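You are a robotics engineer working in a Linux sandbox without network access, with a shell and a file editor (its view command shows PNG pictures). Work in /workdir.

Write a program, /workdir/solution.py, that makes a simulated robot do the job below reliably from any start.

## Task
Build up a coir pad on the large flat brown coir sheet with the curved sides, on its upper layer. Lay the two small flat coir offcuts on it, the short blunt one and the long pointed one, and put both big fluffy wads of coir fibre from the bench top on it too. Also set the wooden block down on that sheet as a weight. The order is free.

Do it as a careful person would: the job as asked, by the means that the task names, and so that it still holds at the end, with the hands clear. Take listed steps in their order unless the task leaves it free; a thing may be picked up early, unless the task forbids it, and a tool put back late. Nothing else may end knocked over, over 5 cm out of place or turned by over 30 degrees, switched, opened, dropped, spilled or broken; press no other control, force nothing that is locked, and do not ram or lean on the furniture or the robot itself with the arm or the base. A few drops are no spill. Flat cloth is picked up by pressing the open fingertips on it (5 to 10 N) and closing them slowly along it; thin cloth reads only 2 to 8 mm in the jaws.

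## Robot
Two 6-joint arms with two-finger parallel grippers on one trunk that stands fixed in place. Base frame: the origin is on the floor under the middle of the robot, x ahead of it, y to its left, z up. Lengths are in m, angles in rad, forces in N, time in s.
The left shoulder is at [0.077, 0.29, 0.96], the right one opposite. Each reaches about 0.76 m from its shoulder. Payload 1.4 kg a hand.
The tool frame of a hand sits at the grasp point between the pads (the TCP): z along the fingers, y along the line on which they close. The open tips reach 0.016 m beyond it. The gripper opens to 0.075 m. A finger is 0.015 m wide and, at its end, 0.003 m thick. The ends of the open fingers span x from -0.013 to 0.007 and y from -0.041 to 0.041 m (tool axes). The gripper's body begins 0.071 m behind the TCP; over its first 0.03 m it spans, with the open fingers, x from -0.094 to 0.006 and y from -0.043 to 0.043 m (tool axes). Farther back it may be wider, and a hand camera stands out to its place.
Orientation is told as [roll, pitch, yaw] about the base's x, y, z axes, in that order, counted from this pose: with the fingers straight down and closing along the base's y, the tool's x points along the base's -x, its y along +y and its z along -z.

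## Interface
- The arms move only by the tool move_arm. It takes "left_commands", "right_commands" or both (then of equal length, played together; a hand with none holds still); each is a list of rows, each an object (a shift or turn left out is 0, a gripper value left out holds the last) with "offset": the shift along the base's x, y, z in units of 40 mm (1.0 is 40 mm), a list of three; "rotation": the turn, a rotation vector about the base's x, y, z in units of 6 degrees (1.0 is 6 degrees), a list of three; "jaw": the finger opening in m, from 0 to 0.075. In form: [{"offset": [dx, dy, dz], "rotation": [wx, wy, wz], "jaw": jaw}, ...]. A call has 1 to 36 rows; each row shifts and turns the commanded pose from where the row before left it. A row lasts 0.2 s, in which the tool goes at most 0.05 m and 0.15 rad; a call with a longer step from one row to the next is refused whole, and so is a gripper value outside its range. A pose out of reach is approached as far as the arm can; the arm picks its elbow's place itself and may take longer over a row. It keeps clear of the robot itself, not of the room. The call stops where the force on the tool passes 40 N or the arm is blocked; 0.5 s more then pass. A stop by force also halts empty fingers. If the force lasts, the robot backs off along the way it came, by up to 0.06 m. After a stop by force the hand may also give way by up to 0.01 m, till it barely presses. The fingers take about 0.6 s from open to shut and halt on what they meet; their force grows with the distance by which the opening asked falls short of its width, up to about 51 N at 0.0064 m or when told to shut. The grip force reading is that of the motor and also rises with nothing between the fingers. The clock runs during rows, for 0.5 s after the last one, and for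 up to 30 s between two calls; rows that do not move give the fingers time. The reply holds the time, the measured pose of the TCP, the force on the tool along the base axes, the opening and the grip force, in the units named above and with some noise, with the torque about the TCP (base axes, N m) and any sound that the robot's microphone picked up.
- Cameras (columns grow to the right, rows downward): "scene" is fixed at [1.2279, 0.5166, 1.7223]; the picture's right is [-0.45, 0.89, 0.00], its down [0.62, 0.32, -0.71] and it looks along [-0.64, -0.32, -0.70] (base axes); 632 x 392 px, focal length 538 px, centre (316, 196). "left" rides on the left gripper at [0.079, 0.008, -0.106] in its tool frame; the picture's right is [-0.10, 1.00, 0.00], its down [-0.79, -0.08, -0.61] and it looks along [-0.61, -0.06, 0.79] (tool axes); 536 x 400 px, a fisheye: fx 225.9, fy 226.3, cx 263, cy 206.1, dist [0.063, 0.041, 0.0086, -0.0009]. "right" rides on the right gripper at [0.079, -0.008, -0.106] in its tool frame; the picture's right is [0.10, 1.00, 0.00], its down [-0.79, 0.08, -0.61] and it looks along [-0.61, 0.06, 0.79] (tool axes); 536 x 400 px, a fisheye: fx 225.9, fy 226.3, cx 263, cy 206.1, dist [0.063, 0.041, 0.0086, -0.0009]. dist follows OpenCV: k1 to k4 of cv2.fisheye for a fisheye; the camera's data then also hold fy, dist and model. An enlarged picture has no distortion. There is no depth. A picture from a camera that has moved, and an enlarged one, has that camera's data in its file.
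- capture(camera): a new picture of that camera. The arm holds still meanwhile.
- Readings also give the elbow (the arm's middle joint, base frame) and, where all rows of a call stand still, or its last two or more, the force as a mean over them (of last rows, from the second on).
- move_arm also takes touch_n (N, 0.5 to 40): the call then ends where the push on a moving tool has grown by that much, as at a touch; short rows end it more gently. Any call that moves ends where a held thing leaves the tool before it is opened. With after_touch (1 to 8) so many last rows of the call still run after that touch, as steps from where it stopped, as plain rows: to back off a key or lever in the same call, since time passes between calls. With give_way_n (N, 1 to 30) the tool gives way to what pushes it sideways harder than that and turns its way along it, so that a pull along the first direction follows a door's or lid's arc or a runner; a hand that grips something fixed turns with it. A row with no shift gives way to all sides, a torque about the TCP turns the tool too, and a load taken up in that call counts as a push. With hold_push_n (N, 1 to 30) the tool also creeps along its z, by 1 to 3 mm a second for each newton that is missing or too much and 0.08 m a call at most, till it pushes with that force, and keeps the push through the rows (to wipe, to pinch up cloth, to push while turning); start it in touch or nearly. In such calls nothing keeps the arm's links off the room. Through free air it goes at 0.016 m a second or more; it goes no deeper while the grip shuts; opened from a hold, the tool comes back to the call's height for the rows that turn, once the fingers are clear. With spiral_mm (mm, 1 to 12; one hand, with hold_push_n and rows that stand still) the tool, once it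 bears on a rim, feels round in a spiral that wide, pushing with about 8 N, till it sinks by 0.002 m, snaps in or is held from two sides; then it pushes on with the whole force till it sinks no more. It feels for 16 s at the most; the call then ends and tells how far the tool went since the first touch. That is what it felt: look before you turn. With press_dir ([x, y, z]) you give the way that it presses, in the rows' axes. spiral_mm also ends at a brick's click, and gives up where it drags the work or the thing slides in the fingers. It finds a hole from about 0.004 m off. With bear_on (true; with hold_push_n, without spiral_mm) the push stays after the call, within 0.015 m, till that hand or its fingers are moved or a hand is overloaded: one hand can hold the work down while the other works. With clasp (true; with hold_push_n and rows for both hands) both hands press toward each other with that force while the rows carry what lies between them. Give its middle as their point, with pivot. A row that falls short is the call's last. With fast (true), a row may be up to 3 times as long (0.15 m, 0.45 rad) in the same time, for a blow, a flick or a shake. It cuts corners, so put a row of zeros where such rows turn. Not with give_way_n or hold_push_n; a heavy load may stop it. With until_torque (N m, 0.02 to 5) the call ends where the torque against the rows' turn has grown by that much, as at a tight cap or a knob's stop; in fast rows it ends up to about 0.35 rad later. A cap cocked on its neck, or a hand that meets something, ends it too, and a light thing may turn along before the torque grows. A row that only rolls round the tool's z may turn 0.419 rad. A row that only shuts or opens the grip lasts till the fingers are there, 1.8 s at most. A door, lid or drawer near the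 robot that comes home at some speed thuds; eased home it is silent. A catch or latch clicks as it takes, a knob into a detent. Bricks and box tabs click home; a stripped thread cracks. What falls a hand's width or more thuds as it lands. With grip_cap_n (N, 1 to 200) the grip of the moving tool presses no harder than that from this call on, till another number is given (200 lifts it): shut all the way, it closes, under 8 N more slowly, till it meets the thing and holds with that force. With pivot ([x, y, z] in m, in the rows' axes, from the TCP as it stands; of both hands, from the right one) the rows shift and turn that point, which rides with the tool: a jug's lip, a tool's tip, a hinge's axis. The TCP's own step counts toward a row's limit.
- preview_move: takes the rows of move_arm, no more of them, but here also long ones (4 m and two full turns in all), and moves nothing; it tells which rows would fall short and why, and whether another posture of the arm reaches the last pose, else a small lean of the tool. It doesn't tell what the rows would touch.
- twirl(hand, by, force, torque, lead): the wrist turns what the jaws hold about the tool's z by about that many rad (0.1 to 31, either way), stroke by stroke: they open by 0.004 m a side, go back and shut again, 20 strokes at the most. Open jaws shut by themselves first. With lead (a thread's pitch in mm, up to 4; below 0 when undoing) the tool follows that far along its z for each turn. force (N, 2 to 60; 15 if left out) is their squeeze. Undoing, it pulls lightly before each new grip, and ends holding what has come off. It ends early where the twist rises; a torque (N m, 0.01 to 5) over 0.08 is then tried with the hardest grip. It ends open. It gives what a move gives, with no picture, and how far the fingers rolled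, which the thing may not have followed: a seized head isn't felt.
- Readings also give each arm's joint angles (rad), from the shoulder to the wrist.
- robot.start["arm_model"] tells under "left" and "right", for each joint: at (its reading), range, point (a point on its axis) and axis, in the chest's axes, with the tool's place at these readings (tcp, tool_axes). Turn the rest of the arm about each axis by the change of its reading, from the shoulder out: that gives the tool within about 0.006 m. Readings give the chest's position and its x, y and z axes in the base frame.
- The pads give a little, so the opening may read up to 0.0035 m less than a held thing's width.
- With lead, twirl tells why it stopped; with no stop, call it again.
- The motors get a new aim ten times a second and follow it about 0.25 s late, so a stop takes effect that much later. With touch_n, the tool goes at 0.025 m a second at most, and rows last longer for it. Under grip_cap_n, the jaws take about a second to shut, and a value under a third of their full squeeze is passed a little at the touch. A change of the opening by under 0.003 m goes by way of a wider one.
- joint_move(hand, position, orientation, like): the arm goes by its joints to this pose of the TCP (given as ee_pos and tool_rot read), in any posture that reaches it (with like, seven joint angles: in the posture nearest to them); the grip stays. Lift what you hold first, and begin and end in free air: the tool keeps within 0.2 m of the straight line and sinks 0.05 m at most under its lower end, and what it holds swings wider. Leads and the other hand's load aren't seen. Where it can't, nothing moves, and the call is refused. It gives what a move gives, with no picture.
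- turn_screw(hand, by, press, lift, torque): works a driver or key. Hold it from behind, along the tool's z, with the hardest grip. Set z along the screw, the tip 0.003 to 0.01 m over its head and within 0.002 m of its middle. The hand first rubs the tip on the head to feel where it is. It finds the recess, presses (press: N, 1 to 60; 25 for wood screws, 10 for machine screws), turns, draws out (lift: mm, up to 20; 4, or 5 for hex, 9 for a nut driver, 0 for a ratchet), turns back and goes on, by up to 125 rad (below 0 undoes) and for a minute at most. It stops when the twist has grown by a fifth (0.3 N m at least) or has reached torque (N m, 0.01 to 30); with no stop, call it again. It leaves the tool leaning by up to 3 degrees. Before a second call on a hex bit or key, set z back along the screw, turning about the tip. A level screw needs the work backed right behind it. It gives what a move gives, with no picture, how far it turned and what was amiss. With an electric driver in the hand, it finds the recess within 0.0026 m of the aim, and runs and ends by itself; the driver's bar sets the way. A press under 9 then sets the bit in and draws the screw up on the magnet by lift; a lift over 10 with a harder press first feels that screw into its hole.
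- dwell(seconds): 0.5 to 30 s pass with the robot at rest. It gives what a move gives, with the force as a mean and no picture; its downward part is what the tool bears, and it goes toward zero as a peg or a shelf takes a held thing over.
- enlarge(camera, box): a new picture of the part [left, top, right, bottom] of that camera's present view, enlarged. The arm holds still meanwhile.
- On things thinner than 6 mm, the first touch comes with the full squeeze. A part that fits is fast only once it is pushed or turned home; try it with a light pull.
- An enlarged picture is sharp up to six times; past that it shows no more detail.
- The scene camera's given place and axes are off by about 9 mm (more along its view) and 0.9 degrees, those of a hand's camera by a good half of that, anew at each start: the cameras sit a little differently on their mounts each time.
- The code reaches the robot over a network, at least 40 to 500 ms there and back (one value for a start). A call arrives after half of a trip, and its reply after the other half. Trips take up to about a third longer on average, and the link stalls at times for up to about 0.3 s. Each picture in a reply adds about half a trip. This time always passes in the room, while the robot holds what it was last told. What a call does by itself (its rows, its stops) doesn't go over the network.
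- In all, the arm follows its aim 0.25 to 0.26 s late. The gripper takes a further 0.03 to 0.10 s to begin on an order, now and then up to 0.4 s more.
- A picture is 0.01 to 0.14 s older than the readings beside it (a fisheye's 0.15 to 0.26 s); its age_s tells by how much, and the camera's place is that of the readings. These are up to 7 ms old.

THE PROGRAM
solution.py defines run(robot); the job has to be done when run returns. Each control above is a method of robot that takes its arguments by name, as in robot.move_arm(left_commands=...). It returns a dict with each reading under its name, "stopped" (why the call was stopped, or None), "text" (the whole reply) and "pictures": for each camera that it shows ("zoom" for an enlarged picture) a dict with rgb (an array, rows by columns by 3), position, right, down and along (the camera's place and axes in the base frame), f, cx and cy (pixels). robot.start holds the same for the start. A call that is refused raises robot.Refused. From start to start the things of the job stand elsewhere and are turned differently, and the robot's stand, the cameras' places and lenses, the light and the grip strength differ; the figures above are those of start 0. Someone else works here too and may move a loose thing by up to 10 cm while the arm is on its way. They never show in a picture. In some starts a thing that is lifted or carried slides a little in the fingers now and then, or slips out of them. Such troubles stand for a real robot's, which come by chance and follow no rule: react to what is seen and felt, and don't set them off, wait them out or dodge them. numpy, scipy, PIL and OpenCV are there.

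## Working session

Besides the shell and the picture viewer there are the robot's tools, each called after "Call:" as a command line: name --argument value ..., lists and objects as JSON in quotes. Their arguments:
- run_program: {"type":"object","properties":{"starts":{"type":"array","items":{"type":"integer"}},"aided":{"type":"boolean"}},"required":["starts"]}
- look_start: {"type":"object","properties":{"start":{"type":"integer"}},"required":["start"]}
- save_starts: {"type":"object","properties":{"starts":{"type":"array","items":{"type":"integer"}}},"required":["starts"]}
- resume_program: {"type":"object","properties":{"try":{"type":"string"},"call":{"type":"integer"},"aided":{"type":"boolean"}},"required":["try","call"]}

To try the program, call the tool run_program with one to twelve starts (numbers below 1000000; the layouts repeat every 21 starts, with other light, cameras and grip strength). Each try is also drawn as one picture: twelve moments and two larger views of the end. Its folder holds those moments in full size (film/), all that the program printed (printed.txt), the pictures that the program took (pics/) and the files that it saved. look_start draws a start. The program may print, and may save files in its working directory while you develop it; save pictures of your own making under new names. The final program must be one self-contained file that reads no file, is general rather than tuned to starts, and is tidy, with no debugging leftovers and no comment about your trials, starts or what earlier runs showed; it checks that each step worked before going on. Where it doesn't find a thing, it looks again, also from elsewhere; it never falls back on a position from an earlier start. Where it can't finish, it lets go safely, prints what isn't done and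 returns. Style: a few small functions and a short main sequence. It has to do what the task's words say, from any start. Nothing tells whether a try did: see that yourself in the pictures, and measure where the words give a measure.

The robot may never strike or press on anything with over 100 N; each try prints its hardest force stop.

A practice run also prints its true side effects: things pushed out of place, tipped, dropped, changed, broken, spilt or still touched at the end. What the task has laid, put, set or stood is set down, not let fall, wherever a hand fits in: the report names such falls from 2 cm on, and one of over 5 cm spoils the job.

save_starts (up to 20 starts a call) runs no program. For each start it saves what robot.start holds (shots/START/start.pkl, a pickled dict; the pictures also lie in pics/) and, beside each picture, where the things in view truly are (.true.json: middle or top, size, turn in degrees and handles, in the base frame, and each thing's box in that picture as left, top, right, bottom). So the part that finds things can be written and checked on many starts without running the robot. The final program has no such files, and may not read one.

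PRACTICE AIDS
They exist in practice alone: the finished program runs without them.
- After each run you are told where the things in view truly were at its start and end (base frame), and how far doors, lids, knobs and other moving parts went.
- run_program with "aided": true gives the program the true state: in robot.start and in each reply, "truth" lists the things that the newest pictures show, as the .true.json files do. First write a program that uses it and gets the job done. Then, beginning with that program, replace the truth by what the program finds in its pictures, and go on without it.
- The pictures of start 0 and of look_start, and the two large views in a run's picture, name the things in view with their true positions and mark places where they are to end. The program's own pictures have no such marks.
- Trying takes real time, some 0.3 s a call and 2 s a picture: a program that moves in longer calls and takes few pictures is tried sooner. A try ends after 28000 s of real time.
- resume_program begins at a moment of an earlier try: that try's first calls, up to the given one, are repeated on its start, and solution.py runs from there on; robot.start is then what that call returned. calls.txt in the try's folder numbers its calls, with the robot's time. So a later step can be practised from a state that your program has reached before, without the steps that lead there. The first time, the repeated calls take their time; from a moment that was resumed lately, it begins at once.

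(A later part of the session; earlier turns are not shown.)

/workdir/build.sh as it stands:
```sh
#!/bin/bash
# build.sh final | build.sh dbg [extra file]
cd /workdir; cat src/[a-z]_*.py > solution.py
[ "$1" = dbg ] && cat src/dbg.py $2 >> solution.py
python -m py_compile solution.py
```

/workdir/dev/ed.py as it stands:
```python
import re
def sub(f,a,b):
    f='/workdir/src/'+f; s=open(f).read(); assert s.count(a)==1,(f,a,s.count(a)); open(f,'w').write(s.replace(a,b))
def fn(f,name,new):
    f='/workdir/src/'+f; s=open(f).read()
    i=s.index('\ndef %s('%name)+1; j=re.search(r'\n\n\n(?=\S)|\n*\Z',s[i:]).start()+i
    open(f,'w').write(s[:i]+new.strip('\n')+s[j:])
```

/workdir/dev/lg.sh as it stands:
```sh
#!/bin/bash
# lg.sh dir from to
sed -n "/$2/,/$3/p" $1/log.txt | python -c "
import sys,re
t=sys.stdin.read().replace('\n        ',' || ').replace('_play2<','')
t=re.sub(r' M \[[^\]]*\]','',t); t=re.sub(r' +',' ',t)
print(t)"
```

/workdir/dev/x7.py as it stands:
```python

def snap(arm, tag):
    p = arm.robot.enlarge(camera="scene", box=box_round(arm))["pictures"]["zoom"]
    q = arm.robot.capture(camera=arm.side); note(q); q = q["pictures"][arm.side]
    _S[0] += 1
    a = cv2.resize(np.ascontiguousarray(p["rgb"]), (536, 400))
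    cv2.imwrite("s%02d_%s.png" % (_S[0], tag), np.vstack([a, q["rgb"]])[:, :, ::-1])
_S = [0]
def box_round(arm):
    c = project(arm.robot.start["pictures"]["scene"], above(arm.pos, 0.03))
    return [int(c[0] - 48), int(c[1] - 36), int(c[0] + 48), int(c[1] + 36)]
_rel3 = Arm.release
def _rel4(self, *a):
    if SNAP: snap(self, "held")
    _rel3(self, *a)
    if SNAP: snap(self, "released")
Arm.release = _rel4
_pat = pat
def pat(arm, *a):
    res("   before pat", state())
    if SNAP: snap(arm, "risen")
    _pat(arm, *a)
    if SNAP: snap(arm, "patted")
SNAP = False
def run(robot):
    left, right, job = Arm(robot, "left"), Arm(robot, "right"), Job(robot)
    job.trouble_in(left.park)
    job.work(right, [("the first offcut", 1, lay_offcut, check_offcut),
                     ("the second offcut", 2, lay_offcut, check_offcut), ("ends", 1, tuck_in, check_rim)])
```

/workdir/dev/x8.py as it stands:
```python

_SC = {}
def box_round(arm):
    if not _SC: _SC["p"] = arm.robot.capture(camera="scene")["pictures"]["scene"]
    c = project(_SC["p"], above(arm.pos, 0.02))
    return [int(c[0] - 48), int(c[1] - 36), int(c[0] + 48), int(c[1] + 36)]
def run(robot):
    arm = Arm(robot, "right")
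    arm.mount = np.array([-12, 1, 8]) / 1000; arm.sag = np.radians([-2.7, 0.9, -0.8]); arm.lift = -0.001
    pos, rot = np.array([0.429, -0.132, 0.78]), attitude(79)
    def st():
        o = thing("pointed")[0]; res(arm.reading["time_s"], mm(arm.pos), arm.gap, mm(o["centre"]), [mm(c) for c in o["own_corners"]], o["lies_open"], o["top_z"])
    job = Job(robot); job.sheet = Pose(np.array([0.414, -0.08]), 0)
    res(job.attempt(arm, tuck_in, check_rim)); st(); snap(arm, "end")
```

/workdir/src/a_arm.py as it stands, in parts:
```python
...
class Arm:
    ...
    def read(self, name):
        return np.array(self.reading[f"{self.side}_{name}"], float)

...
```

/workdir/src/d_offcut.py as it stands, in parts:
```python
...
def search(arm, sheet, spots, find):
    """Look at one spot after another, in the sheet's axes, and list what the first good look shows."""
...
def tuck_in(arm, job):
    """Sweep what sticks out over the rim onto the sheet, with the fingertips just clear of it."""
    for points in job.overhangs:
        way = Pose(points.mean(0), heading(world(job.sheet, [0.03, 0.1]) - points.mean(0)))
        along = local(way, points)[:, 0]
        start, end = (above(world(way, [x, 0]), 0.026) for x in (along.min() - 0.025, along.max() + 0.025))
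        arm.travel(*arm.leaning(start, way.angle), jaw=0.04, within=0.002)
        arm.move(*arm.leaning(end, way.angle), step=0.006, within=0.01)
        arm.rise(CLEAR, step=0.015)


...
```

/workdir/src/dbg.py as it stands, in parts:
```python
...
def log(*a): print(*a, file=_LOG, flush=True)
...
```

Call:
resume_program --try "036_start201" --call 55 --aided true

```text
start 201: the program ran to its end; ended at 236 s after 91 calls; force stops 0; side effects: none; picture: runs/046_start201/film.png
truly, at the start (base frame, m): narrow coir offcut middle [0.38, -0.3, 0.751], its own corners [[0.338, -0.296, 0.751], [0.35, -0.327, 0.751], [0.418, -0.303, 0.751], [0.414, -0.276, 0.751]], 100% lying open; pale coir ply middle [0.415, -0.079, 0.752], its own corners [[0.246, -0.015, 0.752], [0.249, -0.114, 0.752], [0.582, -0.176, 0.752], [0.587, 0.007, 0.752]], 100% lying open; pointed coir offcut middle [0.267, -0.232, 0.751], its own corners [[0.189, -0.234, 0.751], [0.189, -0.24, 0.751], [0.347, -0.233, 0.751], [0.342, -0.204, 0.751]], 100% lying open; coir wad middle [0.383, 0.113, 0.77]; coir wad middle [0.551, 0.132, 0.763]; wooden pressing block middle [0.477, 0.357, 0.77], turned -114.0 degrees; long coir sheet middle [0.425, -0.079, 0.751], its own corners [[0.226, -0.014, 0.751], [0.228, -0.114, 0.751], [0.622, -0.176, 0.751], [0.629, 0.004, 0.751]], 100% lying open; stapler arm middle [0.345, 0.548, 0.788], turned to -0.0 degrees (shut 0.0, open 5.0); black stapler middle [0.345, 0.55, 0.77], turned -82.0 degrees; plywood glue board middle [0.52, 0.535, 0.754], turned -90.0 degrees
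truly, at the end (base frame, m): narrow coir offcut middle [0.38, -0.3, 0.751], its own corners [[0.338, -0.296, 0.751], [0.35, -0.327, 0.751], [0.418, -0.303, 0.751], [0.414, -0.276, 0.751]], 100% lying open; pale coir ply middle [0.415, -0.079, 0.752], its own corners [[0.246, -0.015, 0.752], [0.249, -0.114, 0.752], [0.582, -0.176, 0.752], [0.587, 0.007, 0.752]], 100% lying open; pointed coir offcut middle [0.392, -0.156, 0.763], its own corners [[0.325, -0.168, 0.751], [0.325, -0.174, 0.751], [0.448, -0.149, 0.753], [0.437, -0.122, 0.753]], 98% lying open; coir wad middle [0.383, 0.113, 0.77]; coir wad middle [0.551, 0.132, 0.763]; wooden pressing block middle [0.477, 0.357, 0.77], turned -114.0 degrees; long coir sheet middle [0.425, -0.079, 0.751], its own corners [[0.226, -0.014, 0.751], [0.228, -0.114, 0.751], [0.622, -0.176, 0.751], [0.629, 0.004, 0.751]], 100% lying open; stapler arm middle [0.345, 0.548, 0.788], turned to -0.0 degrees (shut 0.0, open 5.0); black stapler middle [0.345, 0.55, 0.77], turned -82.0 degrees; plywood glue board middle [0.52, 0.535, 0.754], turned -90.0 degrees; wooden stirring stick middle [0.51, 0.635, 0.753], turned 2.0 degrees; kitchen scale middle [0.43, 0.76, 0.759], turned 90.0 degrees
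truly, parts that move: stapler arm turns from 0 (shut) to 5 (open) degrees: -0 at the start, -0 to -0 on the way, -0 at the end
```

```bash
cd /workdir && dev/lg.sh runs/046_start201 'picture' 'zzz' | cut -c1-200 | head -50
```

```text
picture 1 _picture2<look<view_sheet
## FAILED p1 check_rim<trouble_in<attempt<_attempt2<run one sticks out over the sheet's rim
r move<via<travel 6 t 102.6 336,-205,863 [64.8 -1. -0.5] F [6.6, 4.5, -0.6] g 0.0396 0.1 || ply 415,-79 0 | pointed 394,-173,764 low 751 
r move<travel<tuck_in 3 t 104.0 337,-206,781 [64. -1. -0.6] F [1.0, 1.4, 1.2] g 0.0396 0.0 || ply 415,-79 0 | pointed 394,-173,764 low 751 
r move<travel<tuck_in 1 t 105.0 332,-208,775 [64.1 0.4 0.3] F [-4.2, 0.4, 1.7] g 0.0396 0.1 || ply 415,-79 0 | pointed 394,-173,764 low 751 
r move<travel<tuck_in 1 t 106.0 332,-208,774 [64.2 0.4 0.4] F [-1.5, -1.2, -0.1] g 0.0396 0.0 || ply 415,-79 0 | pointed 394,-173,764 low 751 
r move<travel<tuck_in 1 t 107.0 336,-206,776 [64.3 -0. -0.1] F [0.9, 1.0, -0.2] g 0.0396 0.0 || ply 415,-79 0 | pointed 394,-173,764 low 751 
r move<tuck_in<trouble_in 12 t 110.2 368,-145,777 [64.2 -0.5 -0.8] F [-6.0, -3.9, 1.9] g 0.0396 0.0 || ply 415,-79 0 | pointed 393,-156,763 low 751 
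r move<via<rise 6 t 112.2 365,-146,852 [64.1 0.3 0.5] F [0.6, 0.0, -3.2] g 0.0396 0.0 || ply 415,-79 0 | pointed 392,-156,763 low 751 
r move<travel<look 5 t 114.0 406,-84,977 [89.5 -2.4 -1.9] F [-6.4, -5.1, -3.0] g 0.0745 0.0 || ply 415,-79 0 | pointed 392,-156,763 low 751 
picture 2 _picture2<look<view_sheet
## FAILED p2 check_rim<trouble_in<attempt<_attempt2<run one sticks out over the sheet's rim
r move<via<travel 7 t 118.1 321,-187,857 [61.3 -0.4 -0.1] F [6.1, 4.0, -1.0] g 0.0396 0.0 || ply 415,-79 0 | pointed 392,-156,763 low 751 
r move<travel<tuck_in 3 t 119.5 323,-192,781 [59.9 -0.8 -0.7] F [-0.1, 1.8, 2.2] g 0.0396 0.1 || ply 415,-79 0 | pointed 392,-156,763 low 751 
r move<travel<tuck_in 1 t 120.5 318,-193,774 [60. 0.2 0.4] F [-3.4, -3.1, 2.0] g 0.0396 0.1 || ply 415,-79 0 | pointed 392,-156,763 low 751 
r move<travel<tuck_in 1 t 121.5 321,-192,775 [60. 0.1 0.2] F [-3.7, -1.1, 1.0] g 0.0396 0.1 || ply 415,-79 0 | pointed 392,-156,763 low 751 
r move<tuck_in<trouble_in 12 t 124.7 355,-134,778 [60. -0.2 -0.6] F [-3.9, -3.0, 1.8] g 0.0396 0.1 || ply 415,-79 0 | pointed 392,-156,763 low 751 
r move<via<rise 6 t 126.7 352,-137,852 [60. 0.4 0.6] F [-0.5, -1.2, -2.3] g 0.0396 0.0 || ply 415,-79 0 | pointed 392,-156,763 low 751 
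r move<travel<look 5 t 128.5 405,-80,976 [89.7 -2.4 -2.1] F [-8.4, -7.5, -2.7] g 0.0745 0.0 || ply 415,-79 0 | pointed 392,-156,763 low 751 
picture 3 _picture2<look<view_sheet
## FAILED p3 check_rim<trouble_in<attempt<_attempt2<run one sticks out over the sheet's rim
r move<via<travel 7 t 132.5 321,-187,857 [61.4 -0.2 -0.1] F [4.3, 2.5, 0.1] g 0.0396 0.0 || ply 415,-79 0 | pointed 392,-156,763 low 751 
r move<travel<tuck_in 3 t 134.0 323,-191,782 [60.2 -0.7 -0.6] F [0.2, 2.4, 1.4] g 0.0396 0.1 || ply 415,-79 0 | pointed 392,-156,763 low 751 
r move<travel<tuck_in 1 t 134.9 321,-193,776 [60. -0.3 -0.1] F [-0.4, 1.4, 2.1] g 0.0396 0.1 || ply 415,-79 0 | pointed 392,-156,763 low 751 
r move<tuck_in<trouble_in 12 t 138.1 352,-137,774 [60.1 0.1 -0.1] F [-5.8, -4.9, 0.5] g 0.0396 0.0 || ply 415,-79 0 | pointed 392,-156,763 low 751 
r move<via<rise 6 t 140.2 350,-138,852 [60.1 0.7 1. ] F [0.7, -0.5, -2.4] g 0.0396 0.0 || ply 415,-79 0 | pointed 392,-156,763 low 751 
r move<travel<look 5 t 142.0 403,-80,978 [89.6 -2.1 -1.8] F [-6.3, -5.3, -2.5] g 0.0745 0.0 || ply 415,-79 0 | pointed 392,-156,763 low 751 
picture 4 _picture2<look<view_sheet
## FAILED p4 check_rim<trouble_in<attempt<_attempt2<run one sticks out over the sheet's rim
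r move<via<travel 7 t 146.2 321,-188,857 [61.2 -0.2 0.3] F [3.8, 2.3, -0.5] g 0.0396 0.0 || ply 415,-79 0 | pointed 392,-156,763 low 751 
r move<travel<tuck_in 3 t 147.6 324,-190,781 [60.1 -1. -1.2] F [-0.8, 0.0, 3.8] g 0.0396 0.1 || ply 415,-79 0 | pointed 392,-156,763 low 751 
r move<travel<tuck_in 1 t 148.6 318,-193,774 [60.1 0.2 0.6] F [-0.2, 1.1, 0.4] g 0.0396 0.1 || ply 415,-79 0 | pointed 392,-156,763 low 751 
r move<travel<tuck_in 1 t 149.6 318,-193,774 [60.1 0.3 0.4] F [-0.2, 0.2, 0.3] g 0.0396 0.0 || ply 415,-79 0 | pointed 392,-156,763 low 751 
r move<travel<tuck_in 1 t 150.6 319,-192,774 [60.1 0.2 0.3] F [-0.9, 1.0, -2.1] g 0.0396 0.0 || ply 415,-79 0 | pointed 392,-156,763 low 751 
r move<tuck_in<trouble_in 12 t 153.8 357,-135,780 [60.3 -0.5 -0.9] F [-2.1, -1.6, 0.2] g 0.0396 0.1 || ply 415,-79 0 | pointed 392,-156,763 low 751 
r move<via<rise 6 t 155.8 355,-136,852 [60.1 0.1 -0. ] F [-0.2, -1.4, -2.8] g 0.0396 0.0 || ply 415,-79 0 | pointed 392,-156,763 low 751 
r move<travel<look 5 t 157.6 403,-80,977 [89.8 -1.9 -1.7] F [-7.8, -5.4, -4.1] g 0.0745 0.1 || ply 415,-79 0 | pointed 392,-156,763 low 751 
picture 5 _picture2<look<view_sheet
## FAILED p5 check_rim<trouble_in<attempt<_attempt2<run one sticks out over the sheet's rim
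r move<via<travel 7 t 161.6 322,-190,857 [61.1 -0.2 0.1] F [4.5, 3.1, 0.2] g 0.0396 0.0 || ply 415,-79 0 | pointed 392,-156,763 low 751 
r move<travel<tuck_in 3 t 163.0 322,-190,781 [60.6 -1. -1.1] F [0.6, 0.9, 2.1] g 0.0396 0.0 || ply 415,-79 0 | pointed 392,-156,763 low 751 
r move<travel<tuck_in 1 t 164.0 317,-195,773 [59.6 0.5 0.5] F [-1.3, 0.2, 0.5] g 0.0396 0.0 || ply 415,-79 0 | pointed 392,-156,763 low 751 
r move<travel<tuck_in 1 t 165.0 321,-193,775 [59.8 0.2 0.2] F [-5.3, -3.0, 1.3] g 0.0396 0.0 || ply 415,-79 0 | pointed 392,-156,763 low 751 
r move<tuck_in<trouble_in 12 t 168.2 355,-134,778 [60.7 -0.5 -0.6] F [-3.9, -2.7, 1.3] g 0.0396 0.0 || ply 415,-79 0 | pointed 392,-156,763 low 751 
r move<via<rise 6 t 170.2 352,-136,853 [60.7 0.3 0.6] F [-0.5, -1.1, -3.4] g 0.0396 0.1 || ply 415,-79 0 | pointed 392,-156,763 low 751 
r move<travel<look 5 t 172.0 405,-82,978 [89.6 -2.3 -1.8] F [-7.9, -6.2, -4.6] g 0.0745 0.1 || ply 415,-79 0 | pointed 392,-156,763 low 751 
picture 6 _picture2<look<view_sheet
## FAILED p6 check_rim<trouble_in<attempt<_attempt2<run one sticks out over the sheet's rim
r move<via<travel 7 t 176.1 322,-187,857 [61.3 -0.4 -0. ] F [5.1, 2.3, -0.6] g 0.0396 0.0 || ply 415,-79 0 | pointed 392,-156,763 low 751 
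r move<travel<tuck_in 3 t 177.5 323,-190,780 [60.3 -0.8 -0.9] F [-1.8, -0.2, 3.0] g 0.0396 0.1 || ply 415,-79 0 | pointed 392,-156,763 low 751 
```

```bash
cd /workdir/dev && python - <<'EOF'
from ed import *
sub('d_offcut.py','[0.03, 0.1]','[0.04, 0.02]')
sub('d_offcut.py','along.max() + 0.025))','along.max() + 0.07))')
sub('d_offcut.py','way.angle), jaw=0.04,','way.angle), jaw=0.045,')
EOF
cd ..; ./build.sh dbg "dev/x7.py dev/x8.py"
```

```text
(no output)
```

Call:
resume_program --try "036_start201" --call 55 --aided true

```text
start 201: the program ran to its end; ended at 121 s after 17 calls; force stops 0; side effects: none; picture: runs/047_start201/film.png
truly, at the start (base frame, m): narrow coir offcut middle [0.38, -0.3, 0.751], its own corners [[0.338, -0.296, 0.751], [0.35, -0.327, 0.751], [0.418, -0.303, 0.751], [0.414, -0.276, 0.751]], 100% lying open; pale coir ply middle [0.415, -0.079, 0.752], its own corners [[0.246, -0.015, 0.752], [0.249, -0.114, 0.752], [0.582, -0.176, 0.752], [0.587, 0.007, 0.752]], 100% lying open; pointed coir offcut middle [0.267, -0.232, 0.751], its own corners [[0.189, -0.234, 0.751], [0.189, -0.24, 0.751], [0.347, -0.233, 0.751], [0.342, -0.204, 0.751]], 100% lying open; coir wad middle [0.383, 0.113, 0.77]; coir wad middle [0.551, 0.132, 0.763]; wooden pressing block middle [0.477, 0.357, 0.77], turned -114.0 degrees; long coir sheet middle [0.425, -0.079, 0.751], its own corners [[0.226, -0.014, 0.751], [0.228, -0.114, 0.751], [0.622, -0.176, 0.751], [0.629, 0.004, 0.751]], 100% lying open; stapler arm middle [0.345, 0.548, 0.788], turned to -0.0 degrees (shut 0.0, open 5.0); black stapler middle [0.345, 0.55, 0.77], turned -82.0 degrees; plywood glue board middle [0.52, 0.535, 0.754], turned -90.0 degrees
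truly, at the end (base frame, m): narrow coir offcut middle [0.38, -0.3, 0.751], its own corners [[0.338, -0.296, 0.751], [0.35, -0.327, 0.751], [0.418, -0.303, 0.751], [0.414, -0.276, 0.751]], 100% lying open; pale coir ply middle [0.415, -0.079, 0.752], its own corners [[0.246, -0.015, 0.752], [0.249, -0.114, 0.752], [0.582, -0.176, 0.752], [0.587, 0.007, 0.752]], 100% lying open; pointed coir offcut middle [0.412, -0.156, 0.764], its own corners [[0.346, -0.164, 0.753], [0.346, -0.169, 0.752], [0.468, -0.153, 0.753], [0.458, -0.125, 0.754]], 96% lying open; coir wad middle [0.383, 0.113, 0.77]; coir wad middle [0.551, 0.132, 0.763]; wooden pressing block middle [0.477, 0.357, 0.77], turned -114.0 degrees; long coir sheet middle [0.425, -0.079, 0.751], its own corners [[0.226, -0.014, 0.751], [0.228, -0.114, 0.751], [0.622, -0.176, 0.751], [0.629, 0.004, 0.751]], 100% lying open; stapler arm middle [0.345, 0.548, 0.788], turned to -0.0 degrees (shut 0.0, open 5.0); black stapler middle [0.345, 0.55, 0.77], turned -82.0 degrees; plywood glue board middle [0.52, 0.535, 0.754], turned -90.0 degrees; wooden stirring stick middle [0.51, 0.635, 0.753], turned 2.0 degrees; kitchen scale middle [0.43, 0.76, 0.759], turned 90.0 degrees
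truly, parts that move: stapler arm turns from 0 (shut) to 5 (open) degrees: -0 at the start, -0 to -0 on the way, -0 at the end
```

```bash
cd /workdir && cut -c1-200 runs/047_start201/res.txt
```

```text
   FAILED p1 check_rim<trouble_in<attempt<_attempt2<run one sticks out over the sheet's rim
tuck_in1 tries 2 t 119.0 p2 ply 415,-79 0 | poi -3,-77,12 0.96 | nar -35,-221,-1 1.00 | wad -32,192,18 | wad 136,211,11 | blo 62,436,18 y-114 t0
None
119.0 407,-82,975 0.0745 412,-156,764 ['346,-164,753', '346,-169,752', '468,-153,753', '458,-125,754'] 0.96 0.791
```

```bash
cd /workdir && ./build.sh dbg dev/x7.py
```

```text
(no output)
```

Call:
run_program --starts '[66,131,201,207,208,210]' --aided true

```text
start 66: the program ran to its end; ended at 171 s after 108 calls; force stops 0; side effects: none; picture: runs/048_start66/film.png
truly, at the start (base frame, m): narrow coir offcut middle [0.43, -0.3, 0.751], its own corners [[0.388, -0.296, 0.751], [0.4, -0.327, 0.751], [0.468, -0.303, 0.751], [0.464, -0.276, 0.751]], 100% lying open; pale coir ply middle [0.465, -0.079, 0.752], its own corners [[0.296, -0.015, 0.752], [0.299, -0.114, 0.752], [0.632, -0.176, 0.752], [0.637, 0.007, 0.752]], 100% lying open; pointed coir offcut middle [0.317, -0.232, 0.751], its own corners [[0.239, -0.234, 0.751], [0.239, -0.24, 0.751], [0.397, -0.233, 0.751], [0.392, -0.204, 0.751]], 100% lying open; coir wad middle [0.433, 0.113, 0.77]; coir wad middle [0.601, 0.132, 0.763]; wooden pressing block middle [0.632, 0.28, 0.77], turned 106.0 degrees; long coir sheet middle [0.475, -0.079, 0.751], its own corners [[0.276, -0.014, 0.751], [0.278, -0.114, 0.751], [0.672, -0.176, 0.751], [0.679, 0.004, 0.751]], 100% lying open; stapler arm middle [0.395, 0.548, 0.788], turned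 to -0.0 degrees (shut 0.0, open 5.0); black stapler middle [0.395, 0.55, 0.77], turned -82.0 degrees
truly, at the end (base frame, m): narrow coir offcut middle [0.346, -0.071, 0.757], its own corners [[0.333, -0.108, 0.754], [0.366, -0.103, 0.754], [0.357, -0.037, 0.755], [0.33, -0.036, 0.756]], 100% lying open; pale coir ply middle [0.46, -0.081, 0.752], its own corners [[0.292, -0.015, 0.752], [0.293, -0.114, 0.752], [0.626, -0.18, 0.752], [0.633, 0.004, 0.752]], 100% lying open; pointed coir offcut middle [0.447, -0.12, 0.758], its own corners [[0.378, -0.09, 0.756], [0.375, -0.094, 0.756], [0.512, -0.153, 0.756], [0.52, -0.125, 0.756]], 100% lying open; coir wad middle [0.433, 0.113, 0.77]; coir wad middle [0.601, 0.132, 0.763]; wooden pressing block middle [0.632, 0.28, 0.77], turned 106.0 degrees; stapler arm middle [0.395, 0.548, 0.788], turned to -0.0 degrees (shut 0.0, open 5.0); black stapler middle [0.395, 0.55, 0.77], turned -82.0 degrees; plywood glue board middle [0.57, 0.535, 0.754], turned -90.0 degrees; wooden stirring stick middle [0.56, 0.635, 0.753], turned 2.0 degrees; long coir sheet middle [0.47, -0.081, 0.751], its own corners [[0.272, -0.014, 0.751], [0.272, -0.114, 0.751], [0.666, -0.18, 0.751], [0.674, 0.0, 0.751]], 100% lying open
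truly, parts that move: stapler arm turns from 0 (shut) to 5 (open) degrees: -0 at the start, -0 to -0 on the way, -0 at the end

start 131: the program ran to its end; ended at 187 s after 105 calls; force stops 0; side effects: none; picture: runs/048_start131/film.png
truly, at the start (base frame, m): narrow coir offcut middle [0.38, -0.3, 0.751], its own corners [[0.338, -0.296, 0.751], [0.35, -0.327, 0.751], [0.418, -0.303, 0.751], [0.414, -0.276, 0.751]], 100% lying open; pale coir ply middle [0.415, -0.079, 0.752], its own corners [[0.246, -0.015, 0.752], [0.249, -0.114, 0.752], [0.582, -0.176, 0.752], [0.587, 0.007, 0.752]], 100% lying open; pointed coir offcut middle [0.267, -0.232, 0.751], its own corners [[0.189, -0.234, 0.751], [0.189, -0.24, 0.751], [0.347, -0.233, 0.751], [0.342, -0.204, 0.751]], 100% lying open; coir wad middle [0.383, 0.113, 0.77]; coir wad middle [0.551, 0.132, 0.763]; wooden pressing block middle [0.346, 0.391, 0.77], turned 0.0 degrees; long coir sheet middle [0.425, -0.079, 0.751], its own corners [[0.226, -0.014, 0.751], [0.228, -0.114, 0.751], [0.622, -0.176, 0.751], [0.629, 0.004, 0.751]], 100% lying open; sponge middle [0.7, -0.139, 0.766]
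truly, at the end (base frame, m): narrow coir offcut middle [0.284, -0.059, 0.757], its own corners [[0.284, -0.1, 0.753], [0.313, -0.084, 0.757], [0.285, -0.022, 0.753], [0.258, -0.028, 0.753]], 100% lying open; pale coir ply middle [0.414, -0.079, 0.752], its own corners [[0.246, -0.015, 0.752], [0.248, -0.114, 0.752], [0.581, -0.177, 0.752], [0.587, 0.006, 0.752]], 100% lying open; pointed coir offcut middle [0.401, -0.122, 0.758], its own corners [[0.333, -0.092, 0.757], [0.33, -0.096, 0.757], [0.467, -0.155, 0.756], [0.475, -0.126, 0.754]], 100% lying open; coir wad middle [0.383, 0.113, 0.77]; coir wad middle [0.551, 0.132, 0.763]; wooden pressing block middle [0.346, 0.391, 0.77], turned 0.0 degrees; stapler arm middle [0.345, 0.548, 0.788], turned to -0.0 degrees (shut 0.0, open 5.0); black stapler middle [0.345, 0.55, 0.77], turned -82.0 degrees; plywood glue board middle [0.52, 0.535, 0.754], turned -90.0 degrees; wooden stirring stick middle [0.51, 0.635, 0.753], turned 2.0 degrees; long coir sheet middle [0.425, -0.079, 0.751], its own corners [[0.226, -0.014, 0.751], [0.227, -0.114, 0.751], [0.621, -0.177, 0.751], [0.628, 0.003, 0.751]], 100% lying open; kitchen scale middle [0.43, 0.76, 0.759], turned 90.0 degrees
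truly, parts that move: stapler arm turns from 0 (shut) to 5 (open) degrees: -0 at the start, -0 to -0 on the way, -0 at the end

start 201: the program ran to its end; ended at 172 s after 105 calls; force stops 0; side effects: none; picture: runs/048_start201/film.png
truly, at the start (base frame, m): narrow coir offcut middle [0.38, -0.3, 0.751], its own corners [[0.338, -0.296, 0.751], [0.35, -0.327, 0.751], [0.418, -0.303, 0.751], [0.414, -0.276, 0.751]], 100% lying open; pale coir ply middle [0.415, -0.079, 0.752], its own corners [[0.246, -0.015, 0.752], [0.249, -0.114, 0.752], [0.582, -0.176, 0.752], [0.587, 0.007, 0.752]], 100% lying open; pointed coir offcut middle [0.267, -0.232, 0.751], its own corners [[0.189, -0.234, 0.751], [0.189, -0.24, 0.751], [0.347, -0.233, 0.751], [0.342, -0.204, 0.751]], 100% lying open; coir wad middle [0.383, 0.113, 0.77]; coir wad middle [0.551, 0.132, 0.763]; wooden pressing block middle [0.477, 0.357, 0.77], turned -114.0 degrees; long coir sheet middle [0.425, -0.079, 0.751], its own corners [[0.226, -0.014, 0.751], [0.228, -0.114, 0.751], [0.622, -0.176, 0.751], [0.629, 0.004, 0.751]], 100% lying open; stapler arm middle [0.345, 0.548, 0.788], turned to -0.0 degrees (shut 0.0, open 5.0); black stapler middle [0.345, 0.55, 0.77], turned -82.0 degrees; plywood glue board middle [0.52, 0.535, 0.754], turned -90.0 degrees
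truly, at the end (base frame, m): narrow coir offcut middle [0.271, -0.057, 0.761], its own corners [[0.265, -0.091, 0.752], [0.294, -0.08, 0.76], [0.283, -0.025, 0.753], [0.256, -0.022, 0.753]], 99% lying open; pale coir ply middle [0.415, -0.067, 0.752], its own corners [[0.253, 0.012, 0.752], [0.247, -0.087, 0.752], [0.572, -0.18, 0.752], [0.595, 0.003, 0.752]], 100% lying open; pointed coir offcut middle [0.4, -0.107, 0.758], its own corners [[0.335, -0.07, 0.758], [0.331, -0.074, 0.758], [0.462, -0.146, 0.755], [0.473, -0.118, 0.754]], 100% lying open; coir wad middle [0.383, 0.113, 0.77]; coir wad middle [0.551, 0.132, 0.763]; wooden pressing block middle [0.477, 0.357, 0.77], turned -114.0 degrees; stapler arm middle [0.345, 0.548, 0.788], turned to -0.0 degrees (shut 0.0, open 5.0); black stapler middle [0.345, 0.55, 0.77], turned -82.0 degrees; plywood glue board middle [0.52, 0.535, 0.754], turned -90.0 degrees; wooden stirring stick middle [0.51, 0.635, 0.753], turned 2.0 degrees; long coir sheet middle [0.426, -0.068, 0.751], its own corners [[0.234, 0.015, 0.751], [0.226, -0.085, 0.751], [0.612, -0.183, 0.751], [0.636, -0.004, 0.751]], 100% lying open; kitchen scale middle [0.43, 0.76, 0.759], turned 90.0 degrees
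truly, parts that move: stapler arm turns from 0 (shut) to 5 (open) degrees: -0 at the start, -0 to -0 on the way, -0 at the end

start 207: the program ran to its end; ended at 160 s after 107 calls; force stops 0; side effects: none; picture: runs/048_start207/film.png
truly, at the start (base frame, m): narrow coir offcut middle [0.43, -0.25, 0.751], its own corners [[0.388, -0.246, 0.751], [0.4, -0.277, 0.751], [0.468, -0.253, 0.751], [0.464, -0.226, 0.751]], 100% lying open; pale coir ply middle [0.465, -0.029, 0.752], its own corners [[0.296, 0.035, 0.752], [0.299, -0.064, 0.752], [0.632, -0.126, 0.752], [0.637, 0.057, 0.752]], 100% lying open; pointed coir offcut middle [0.317, -0.182, 0.751], its own corners [[0.239, -0.184, 0.751], [0.239, -0.19, 0.751], [0.397, -0.183, 0.751], [0.392, -0.154, 0.751]], 100% lying open; coir wad middle [0.433, 0.163, 0.77]; coir wad middle [0.601, 0.182, 0.763]; wooden pressing block middle [0.449, 0.395, 0.77], turned -57.0 degrees; long coir sheet middle [0.475, -0.029, 0.751], its own corners [[0.276, 0.036, 0.751], [0.278, -0.064, 0.751], [0.672, -0.126, 0.751], [0.679, 0.054, 0.751]], 100% lying open; stapler arm middle [0.395, 0.598, 0.788], turned to -0.0 degrees (shut 0.0, open 5.0); black stapler middle [0.395, 0.6, 0.77], turned -82.0 degrees; plywood glue board middle [0.57, 0.585, 0.754], turned -90.0 degrees
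truly, at the end (base frame, m): narrow coir offcut middle [0.32, -0.011, 0.762], its own corners [[0.324, -0.046, 0.753], [0.349, -0.027, 0.761], [0.323, 0.021, 0.753], [0.296, 0.017, 0.753]], 100% lying open; pale coir ply middle [0.462, -0.031, 0.752], its own corners [[0.294, 0.034, 0.752], [0.296, -0.064, 0.752], [0.628, -0.129, 0.752], [0.635, 0.054, 0.752]], 100% lying open; pointed coir offcut middle [0.45, -0.074, 0.759], its own corners [[0.383, -0.043, 0.761], [0.38, -0.047, 0.761], [0.516, -0.108, 0.756], [0.524, -0.08, 0.755]], 100% lying open; coir wad middle [0.433, 0.163, 0.77]; coir wad middle [0.601, 0.182, 0.763]; wooden pressing block middle [0.449, 0.395, 0.77], turned -57.0 degrees; stapler arm middle [0.395, 0.598, 0.788], turned to -0.0 degrees (shut 0.0, open 5.0); black stapler middle [0.395, 0.6, 0.77], turned -82.0 degrees; plywood glue board middle [0.57, 0.585, 0.754], turned -90.0 degrees
truly, parts that move: stapler arm turns from 0 (shut) to 5 (open) degrees: -0 at the start, -0 to -0 on the way, -0 at the end

start 208: the program ran to its end; ended at 146 s after 110 calls; force stops 0; side effects: none; picture: runs/048_start208/film.png
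truly, at the start (base frame, m): narrow coir offcut middle [0.48, -0.3, 0.751], its own corners [[0.438, -0.296, 0.751], [0.45, -0.327, 0.751], [0.518, -0.303, 0.751], [0.514, -0.276, 0.751]], 100% lying open; pale coir ply middle [0.515, -0.079, 0.752], its own corners [[0.346, -0.015, 0.752], [0.349, -0.114, 0.752], [0.682, -0.176, 0.752], [0.687, 0.007, 0.752]], 100% lying open; pointed coir offcut middle [0.367, -0.232, 0.751], its own corners [[0.289, -0.234, 0.751], [0.289, -0.24, 0.751], [0.447, -0.233, 0.751], [0.442, -0.204, 0.751]], 100% lying open; coir wad middle [0.483, 0.113, 0.77]; coir wad middle [0.651, 0.132, 0.763]; wooden pressing block middle [0.558, 0.373, 0.77], turned 89.0 degrees; long coir sheet middle [0.525, -0.079, 0.751], its own corners [[0.326, -0.014, 0.751], [0.328, -0.114, 0.751], [0.722, -0.176, 0.751], [0.729, 0.004, 0.751]], 100% lying open
truly, at the end (base frame, m): narrow coir offcut middle [0.408, -0.066, 0.757], its own corners [[0.394, -0.102, 0.753], [0.427, -0.097, 0.754], [0.42, -0.034, 0.754], [0.393, -0.032, 0.755]], 100% lying open; pale coir ply middle [0.515, -0.079, 0.752], its own corners [[0.346, -0.015, 0.752], [0.349, -0.114, 0.752], [0.682, -0.176, 0.752], [0.687, 0.007, 0.752]], 100% lying open; pointed coir offcut middle [0.521, -0.118, 0.758], its own corners [[0.454, -0.089, 0.753], [0.451, -0.093, 0.753], [0.585, -0.15, 0.755], [0.593, -0.121, 0.755]], 100% lying open; coir wad middle [0.483, 0.113, 0.77]; coir wad middle [0.651, 0.132, 0.763]; wooden pressing block middle [0.558, 0.373, 0.77], turned 89.0 degrees; stapler arm middle [0.445, 0.548, 0.788], turned to -0.0 degrees (shut 0.0, open 5.0); black stapler middle [0.445, 0.55, 0.77], turned -82.0 degrees; plywood glue board middle [0.62, 0.535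, 0.754], turned -90.0 degrees
truly, parts that move: stapler arm turns from 0 (shut) to 5 (open) degrees: -0 at the start, -0 to -0 on the way, -0 at the end

start 210: the program ran to its end; ended at 163 s after 114 calls; force stops 0; side effects: none; picture: runs/048_start210/film.png
truly, at the start (base frame, m): narrow coir offcut middle [0.48, -0.25, 0.751], its own corners [[0.438, -0.246, 0.751], [0.45, -0.277, 0.751], [0.518, -0.253, 0.751], [0.514, -0.226, 0.751]], 100% lying open; pale coir ply middle [0.515, -0.029, 0.752], its own corners [[0.346, 0.035, 0.752], [0.349, -0.064, 0.752], [0.682, -0.126, 0.752], [0.687, 0.057, 0.752]], 100% lying open; pointed coir offcut middle [0.367, -0.182, 0.751], its own corners [[0.289, -0.184, 0.751], [0.289, -0.19, 0.751], [0.447, -0.183, 0.751], [0.442, -0.154, 0.751]], 100% lying open; coir wad middle [0.483, 0.163, 0.77]; coir wad middle [0.651, 0.182, 0.763]; wooden pressing block middle [0.641, 0.409, 0.77], turned -167.0 degrees; long coir sheet middle [0.525, -0.029, 0.751], its own corners [[0.326, 0.036, 0.751], [0.328, -0.064, 0.751], [0.722, -0.126, 0.751], [0.729, 0.054, 0.751]], 100% lying open
truly, at the end (base frame, m): narrow coir offcut middle [0.389, -0.043, 0.763], its own corners [[0.377, -0.071, 0.753], [0.41, -0.064, 0.754], [0.398, -0.018, 0.753], [0.371, -0.019, 0.753]], 94% lying open; pale coir ply middle [0.511, -0.032, 0.752], its own corners [[0.342, 0.029, 0.752], [0.346, -0.07, 0.752], [0.68, -0.127, 0.752], [0.683, 0.056, 0.752]], 100% lying open; pointed coir offcut middle [0.509, -0.081, 0.758], its own corners [[0.44, -0.056, 0.753], [0.438, -0.061, 0.753], [0.575, -0.107, 0.753], [0.578, -0.077, 0.754]], 100% lying open; coir wad middle [0.483, 0.163, 0.77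]; coir wad middle [0.651, 0.182, 0.763]; wooden pressing block middle [0.641, 0.409, 0.77], turned -167.0 degrees; stapler arm middle [0.445, 0.598, 0.788], turned to -0.0 degrees (shut 0.0, open 5.0); black stapler middle [0.445, 0.6, 0.77], turned -82.0 degrees; plywood glue board middle [0.62, 0.585, 0.754], turned -90.0 degrees
truly, parts that move: stapler arm turns from 0 (shut) to 5 (open) degrees: -0 at the start, -0 to -0 on the way, -0 at the end
```

```bash
cd /workdir && for d in runs/048_*; do echo $d; grep -v "calib\|release" $d/res.txt | sed 's/| wad.*//' | cut -c1-140; grep -A3 "^r release" $d/log.txt | grep -v "^r\|^--" | sed 's/.*| //' | tr '\n' ';'; echo; done
```

```text
runs/048_start131
   grip 0.0029 302,-234,764 [103.  -0.   1.]
   before pat ply 415,-79 0 | poi -1,-38,6 1.00 | nar -35,-221,-1 1.00 
lay_offcut1 tries 1 t 96.0 p8 ply 414,-79 -0 | poi -13,-43,6 1.00 | nar -33,-221,-1 1.00 
   grip 0.0019 378,-296,768 [-74.   0.   2.]
   before pat ply 414,-79 -0 | poi -13,-43,6 1.00 | nar -120,23,9 1.00 
lay_offcut2 tries 1 t 177.9 p13 ply 414,-79 -0 | poi -13,-43,6 1.00 | nar -130,20,5 1.00 
tuck_in1 tries 1 t 182.1 p14 ply 414,-79 -0 | poi -13,-43,6 1.00 | nar -130,20,5 1.00 
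pointed  414,-117,758 low 753 ;pointed  414,-117,758 low 753 ;narrow c 294,-56,761 low 753 ;narrow c 294,-56,761 low 753 ;
runs/048_start201
   grip 0.0034 299,-235,765 [102.   0.   1.]
   before pat ply 415,-79 0 | poi -3,-37,6 1.00 | nar -35,-221,-1 1.00 
lay_offcut1 tries 1 t 88.7 p8 ply 414,-80 -0 | poi -12,-40,6 1.00 | nar -33,-220,-1 1.00 
   grip 0.0023 381,-296,768 [-76.   0.   1.]
   before pat ply 416,-67 -6 | poi -12,-41,6 1.00 | nar -135,1,9 1.00 
lay_offcut2 tries 1 t 163.5 p13 ply 415,-67 -5 | poi -11,-41,6 1.00 | nar -144,-3,9 0.99 
tuck_in1 tries 1 t 167.4 p14 ply 415,-67 -5 | poi -11,-41,6 1.00 | nar -144,-3,9 0.99 
pointed  412,-116,758 low 753 ;pointed  412,-116,758 low 753 ;narrow c 289,-47,758 low 753 ;narrow c 282,-53,761 low 753 ;
runs/048_start207
   grip 0.0035 349,-187,765 [102.   0.   1.]
   before pat ply 465,-29 0 | poi -2,-41,6 1.00 | nar -35,-221,-1 1.00 
lay_offcut1 tries 1 t 82.2 p8 ply 463,-30 -1 | poi -11,-44,7 1.00 | nar -30,-220,-1 1.00 
   grip 0.0019 429,-247,767 [-74.   0.   2.]
   before pat ply 463,-30 -1 | poi -11,-44,7 1.00 | nar -131,25,10 1.00 
lay_offcut2 tries 1 t 152.7 p13 ply 462,-31 -0 | poi -12,-43,7 1.00 | nar -142,19,10 1.00 
tuck_in1 tries 1 t 155.7 p14 ply 462,-31 -0 | poi -12,-43,7 1.00 | nar -142,19,10 1.00 
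pointed  463,-70,758 low 753 ;pointed  463,-70,758 low 753 ;narrow c 338,3,756 low 753 ;narrow c 332,-3,762 low 753 ;
runs/048_start208
   grip 0.0031 412,-234,767 [104.  -1.   1.]
   before pat ply 515,-79 0 | poi 3,-42,12 0.99 | nar -35,-221,-1 1.00 
lay_offcut1 tries 1 t 70.2 p8 ply 515,-79 0 | poi 6,-39,6 1.00 | nar -35,-221,-1 1.00 
   grip 0.0031 479,-291,767 [-73.  -0.   2.]
   before pat ply 515,-79 0 | poi 6,-39,6 1.00 | nar -98,14,11 0.89 
lay_offcut2 tries 1 t 139.5 p13 ply 515,-79 0 | poi 6,-39,6 1.00 | nar -107,13,5 1.00 
tuck_in1 tries 1 t 142.3 p14 ply 515,-79 0 | poi 6,-39,6 1.00 | nar -107,13,5 1.00 
pointed  516,-120,760 low 753 ;pointed  518,-121,764 low 753 ;narrow c 417,-65,763 low 753 ;narrow c 417,-65,763 low 753 ;
runs/048_start210
   grip 0.0029 405,-192,768 [104.   0.   1.]
   before pat ply 513,-28 -1 | poi 4,-46,13 0.93 | nar -31,-222,-1 1.00 
lay_offcut1 tries 1 t 85.3 p8 ply 512,-29 -1 | poi -2,-49,6 1.00 | nar -29,-221,-1 1.00 
   grip 0.0029 485,-245,768 [-74.  -0.   0.]
   before pat ply 512,-32 1 | poi -4,-49,6 1.00 | nar -116,-2,11 0.89 
lay_offcut2 tries 1 t 156.1 p13 ply 511,-32 1 | poi -3,-49,6 1.00 | nar -122,-9,11 0.94 
tuck_in1 tries 1 t 159.0 p14 ply 511,-32 1 | poi -3,-49,6 1.00 | nar -122,-9,11 0.94 
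pointed  516,-73,760 low 753 ;pointed  517,-74,765 low 753 ;narrow c 403,-26,758 low 753 ;narrow c 396,-35,763 low 753 ;
runs/048_start66
   grip 0.0033 354,-230,765 [102.  -0.   1.]
   before pat ply 465,-79 0 | poi -3,-37,9 1.00 | nar -35,-221,-1 1.00 
lay_offcut1 tries 1 t 85.7 p8 ply 462,-80 -1 | poi -13,-39,6 1.00 | nar -28,-221,-1 1.00 
   grip 0.003 426,-297,763 [-74.  -0.   1.]
   before pat ply 462,-80 -1 | poi -13,-39,6 1.00 | nar -104,17,12 0.82 
lay_offcut2 tries 1 t 163.3 p13 ply 460,-81 -1 | poi -13,-39,6 1.00 | nar -114,9,5 1.00 
tuck_in1 tries 1 t 166.9 p14 ply 460,-81 -1 | poi -13,-39,6 1.00 | nar -114,9,5 1.00 
pointed  462,-116,761 low 753 ;pointed  462,-116,761 low 753 ;narrow c 358,-61,764 low 753 ;narrow c 358,-61,764 low 753 ;
```

```bash
cd /workdir && cat > dev/t19.py <<'EOF'
import glob,re,numpy as np,sys
R={'poi':[],'nar':[]}
def P(l):
    m=re.search(r' t [\d.]+ ([-\d]+),([-\d]+),(\d+) \[\s*([-\d.]+)\s+([-\d.]+)\s+([-\d.]+)',l); h=np.array(m.groups(),float)
    o=re.search(r'\| (\w+) ?c? ([-\d]+),([-\d]+),(\d+)',l.split('||')[1]).groups()
    return h,o[0][:3],np.array(o[1:],float),float(re.search(r' g ([\d.]+)',l).group(1))
def rel(h,c):
    a=np.radians(h[3]); d=c[:2]-h[:2]; return np.array([d@[np.cos(a),np.sin(a)],d@[-np.sin(a),np.cos(a)]])
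for f in sorted(glob.glob('/workdir/runs/0[2-9]*/log.txt')):
    if int(f.split('/')[-2][:3])<int(sys.argv[1]): continue
    L=open(f).read().replace('\n        ',' || ').split('\n'); L=[l for l in L if l.startswith('r ') and '||' in l]
    for i,l in enumerate(L):
        if l.startswith('r grip') and 'pinch' in l:
            j=max(k for k in range(i) if L[k].startswith('r press<pinch'))
            h0,n,c0,_=P(L[j]); h1,_,c1,g=P(l); h2,_,c2,g2=P(L[i+1])
            if n in R: R[n].append((*rel(h0,c0),*rel(h1,c1),*rel(h2,c2),g*1000,h0[3],h0[4],int(f.split('start')[-1].split('/')[0])))
np.set_printoptions(precision=1,suppress=True,linewidth=200)
for n in R:
    A=np.array(sorted(R[n])); print(n,len(A),A.mean(0),A.std(0))
    if n=='nar': print(A)
EOF
python dev/t19.py 29
```

```text
poi 40 [  6.9  27.7   5.7  16.1   6.5  11.9   3.3 101.5   0.2  96.2] [ 4.9  2.6  4.7  3.   4.8  2.8  1.   6.5  0.4 58.6]
nar 48 [  3.9   2.1   0.4   3.6   0.1   1.8   2.7 -71.5  -0.5  93.6] [ 2.7  2.3  7.7  4.2  8.3  8.8  0.9 11.3  0.5 57.7]
[[ -0.5   5.1  -0.7   3.1  -0.7   3.1   3.  -84.   -0.8  58. ]
 [  0.    0.   -3.1   8.   -8.5  11.4   2.4 -75.9   0.2  15. ]
 [  0.1   4.1 -16.7  18.9 -14.7  22.5   0.  -74.8  -0.9 204. ]
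 [  0.2   1.   -4.4   3.2 -11.4   8.    1.9 -75.8  -0.2 207. ]
 [  1.   -0.3  -3.1   3.9  -9.4   7.5   2.3 -75.5  -0.1 201. ]
 [  1.1   5.9   0.5   2.9   0.5   3.    3.  -79.4  -1.4  58. ]
 [  1.2   0.7  -6.9   8.3  -9.4   6.9   1.9 -73.4  -0.5  63. ]
 [  1.5   1.7  -4.2   7.4  -8.3   7.5   1.9 -74.6   0.2 207. ]
 [  1.5   1.7  -8.2  11.6  -9.    8.7   3.3 -74.4  -0.2 131. ]
 [  1.9  -0.6   1.9  -0.6   1.6  -1.5   2.9 -73.5  -0.7 210. ]
 [  1.9  -0.5   1.2   0.7   1.   -0.3   2.9 -75.   -0.2 201. ]
 [  2.1   3.6  -9.2  11.9 -10.2   8.    1.9 -74.2  -0.1 131. ]
 [  2.1  -3.7   1.7  -1.5   0.7  -1.2   3.2 -74.2  -0.2  72. ]
 [  2.2  -0.5   0.6   0.8   2.7   1.7   2.9 -50.7  -1.  204. ]
 [  2.2   4.6   1.5   1.7   1.5   1.7   3.  -75.3  -1.2  58. ]
 [  2.5   5.6   2.7   2.4   2.4   1.4   3.  -75.6  -1.4  58. ]
 [  2.5   1.4 -22.9   7.3 -22.6   8.3   0.  -74.3  -0.4 133. ]
 [  2.6  -1.8   2.9  -0.8   2.6  -1.8   3.  -73.5  -1.1  21. ]
 [  2.6   2.5   1.4   1.7   1.4   1.7   3.  -77.3  -1.2  58. ]
 [  2.6  -1.7  -0.4   6.3  -4.1   8.3   3.5 -75.3   0.1  60. ]
 [  2.7   2.3  -1.7   8.8  -1.9   7.8   2.3 -74.   -1.   58. ]
 [  2.9  -0.8   2.2   0.4   2.9  -0.8   3.  -74.7   0.3  54. ]
 [  3.    3.3  -9.2   0.5  -9.8 -35.7   0.  -74.1  -1.3  58. ]
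 [  3.    3.3 -16.7  14.2 -16.5  15.1   1.9 -74.   -1.1  58. ]
 [  3.3   4.3   2.7   2.4   3.4   1.1   3.6 -74.6  -0.4  68. ]
 [  3.4   1.2   5.3   0.7   5.1  -0.3   3.7 -75.4   0.4 104. ]
 [  3.5   5.2   3.7   2.1   4.1  -0.1   2.9 -74.3  -0.8 150. ]
 [  3.9   3.1 -23.2   6.3 -21.9 -31.4   0.  -75.   -0.1  62. ]
 [  4.2   4.    4.7   1.8   5.6   1.5   3.  -74.2  -0.5  66. ]
 [  4.7   1.8   4.7   1.8   4.4   0.8   3.2 -73.8  -1.2  16. ]
 [  4.8   5.9   4.    3.1   4.7   1.8   3.7 -74.2  -0.5  66. ]
 [  4.8   1.7   6.2   1.3   8.1   0.1   2.9 -30.3  -0.8  62. ]
 [  4.9   2.8   3.4   1.2   4.1  -0.    3.1 -75.   -0.3  59. ]
 [  5.    2.7   4.4   0.8   5.4   0.5   3.  -73.2  -0.5  67. ]
 [  5.3   0.6   5.1   3.8   5.6   1.6   3.6 -75.1   0.7  44. ]
 [  5.5   4.6   0.8  10.2  -0.4   9.5   2.2 -73.8  -0.2  64. ]
 [  5.9   2.6   5.3   0.7   6.3   0.4   3.1 -75.2  -0.5  59. ]
 [  6.    6.6   4.2   4.    5.9   2.5   2.8 -74.2  -0.3 108. ]
 [  6.3   0.5   5.4   0.1   6.7  -0.4   3.2 -22.8  -1.2 133. ]
 [  6.5   1.6   6.4   0.2   7.8   0.1   3.8 -40.2  -1.7  58. ]
 [  6.6   1.2   6.3   0.3   7.3  -0.    2.8 -73.8  -0.   53. ]
 [  6.6   1.2   7.6   0.9   7.6   0.9   2.9 -73.5  -0.6  50. ]
 [  7.4   4.1   6.6   1.3   6.3   0.3   3.1 -74.1  -0.5  70. ]
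 [  8.5   3.6   8.8   1.4   8.8   1.4   3.1 -72.5  -0.5 208. ]
 [  9.2  -0.7   7.3  -0.1   7.6   0.8   3.7 -73.1   0.1  61. ]
 [  9.5   0.3   9.8   1.2  10.7   1.    3.  -73.4   0.4  61. ]
 [  9.8   1.3  10.    2.3   8.8   1.6   3.5 -73.4  -0.2 124. ]
 [ 10.4   3.1  10.1   2.2  11.    1.9   3.1 -72.7  -0.3 103. ]]
```

```bash
cd /workdir && sed -i "s/if n=='nar': print(A)/if n==sys.argv[2]: print(A[:,[0,2,4,6,9]].T)/" dev/t19.py && python dev/t19.py 29 poi | sed 's/  */ /g'
```

```text
poi 40 [ 6.9 27.7 5.7 16.1 6.5 11.9 3.3 101.5 0.2 96.2] [ 4.9 2.6 4.7 3. 4.8 2.8 1. 6.5 0.4 58.6]
[[ -6.1 -4.9 0.1 1.2 1.5 1.6 1.9 2.8 3. 4. 4.1 4.7 4.9 5.4 5.4 5.6 5.7 6. 6.3 6.9 8. 8.2 8.2 8.8 8.9 9.1 9.3 9.4 9.6 10.1 10.5 10.5
 10.6 10.6 11.6 11.6 12.2 15.1 16.3 16.3]
 [ -6.2 -5.1 -0.8 -0.1 0.4 0.4 0.3 1.8 1.7 1.9 2.9 2.8 5.8 5.2 4.1 4.5 5.3 4.7 5.8 6.6 7.2 7.2 6.1 8.2 7.3 7.6 8. 8.8 8. 8.1 10. 9.1
 6.1 9.9 11.1 10.2 11.9 13.5 14.4 14.5]
 [ -5. -5.2 -1.6 2. 0.8 1.5 1.6 2.7 2.9 4.7 5.1 4.7 5.2 6.3 5.2 4.1 5.3 5.8 6.1 5.5 8. 8.9 7.2 8.7 7.5 9.7 9.1 8.4 8.2 9.4 10.5 10.9
 4.6 10.1 11. 10.2 15.1 14.7 15.7 15.7]
 [ 3.4 2.9 3. 3.4 2.9 3.3 3.4 6.5 3. 3.1 3.6 3.1 3.4 3.4 2.9 3. 3.5 3.4 2.9 2.9 2.8 2.9 2.9 7.4 3.1 3.6 3.4 3.7 3.1 3.5 3.1 3.3
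 0. 3.1 3.6 3.3 3. 2.9 3. 3. ]
 [204. 15. 66. 58. 150. 66. 108. 58. 58. 59. 16. 59. 201. 201. 54. 67. 50. 131. 131. 68. 104. 62. 60. 64. 103. 72. 207. 70. 208. 207. 133. 61.
 103. 124. 44. 61. 53. 210. 63. 21. ]]
nar 48 [ 3.9 2.1 0.4 3.6 0.1 1.8 2.7 -71.5 -0.5 93.6] [ 2.7 2.3 7.7 4.2 8.3 8.8 0.9 11.3 0.5 57.7]
```

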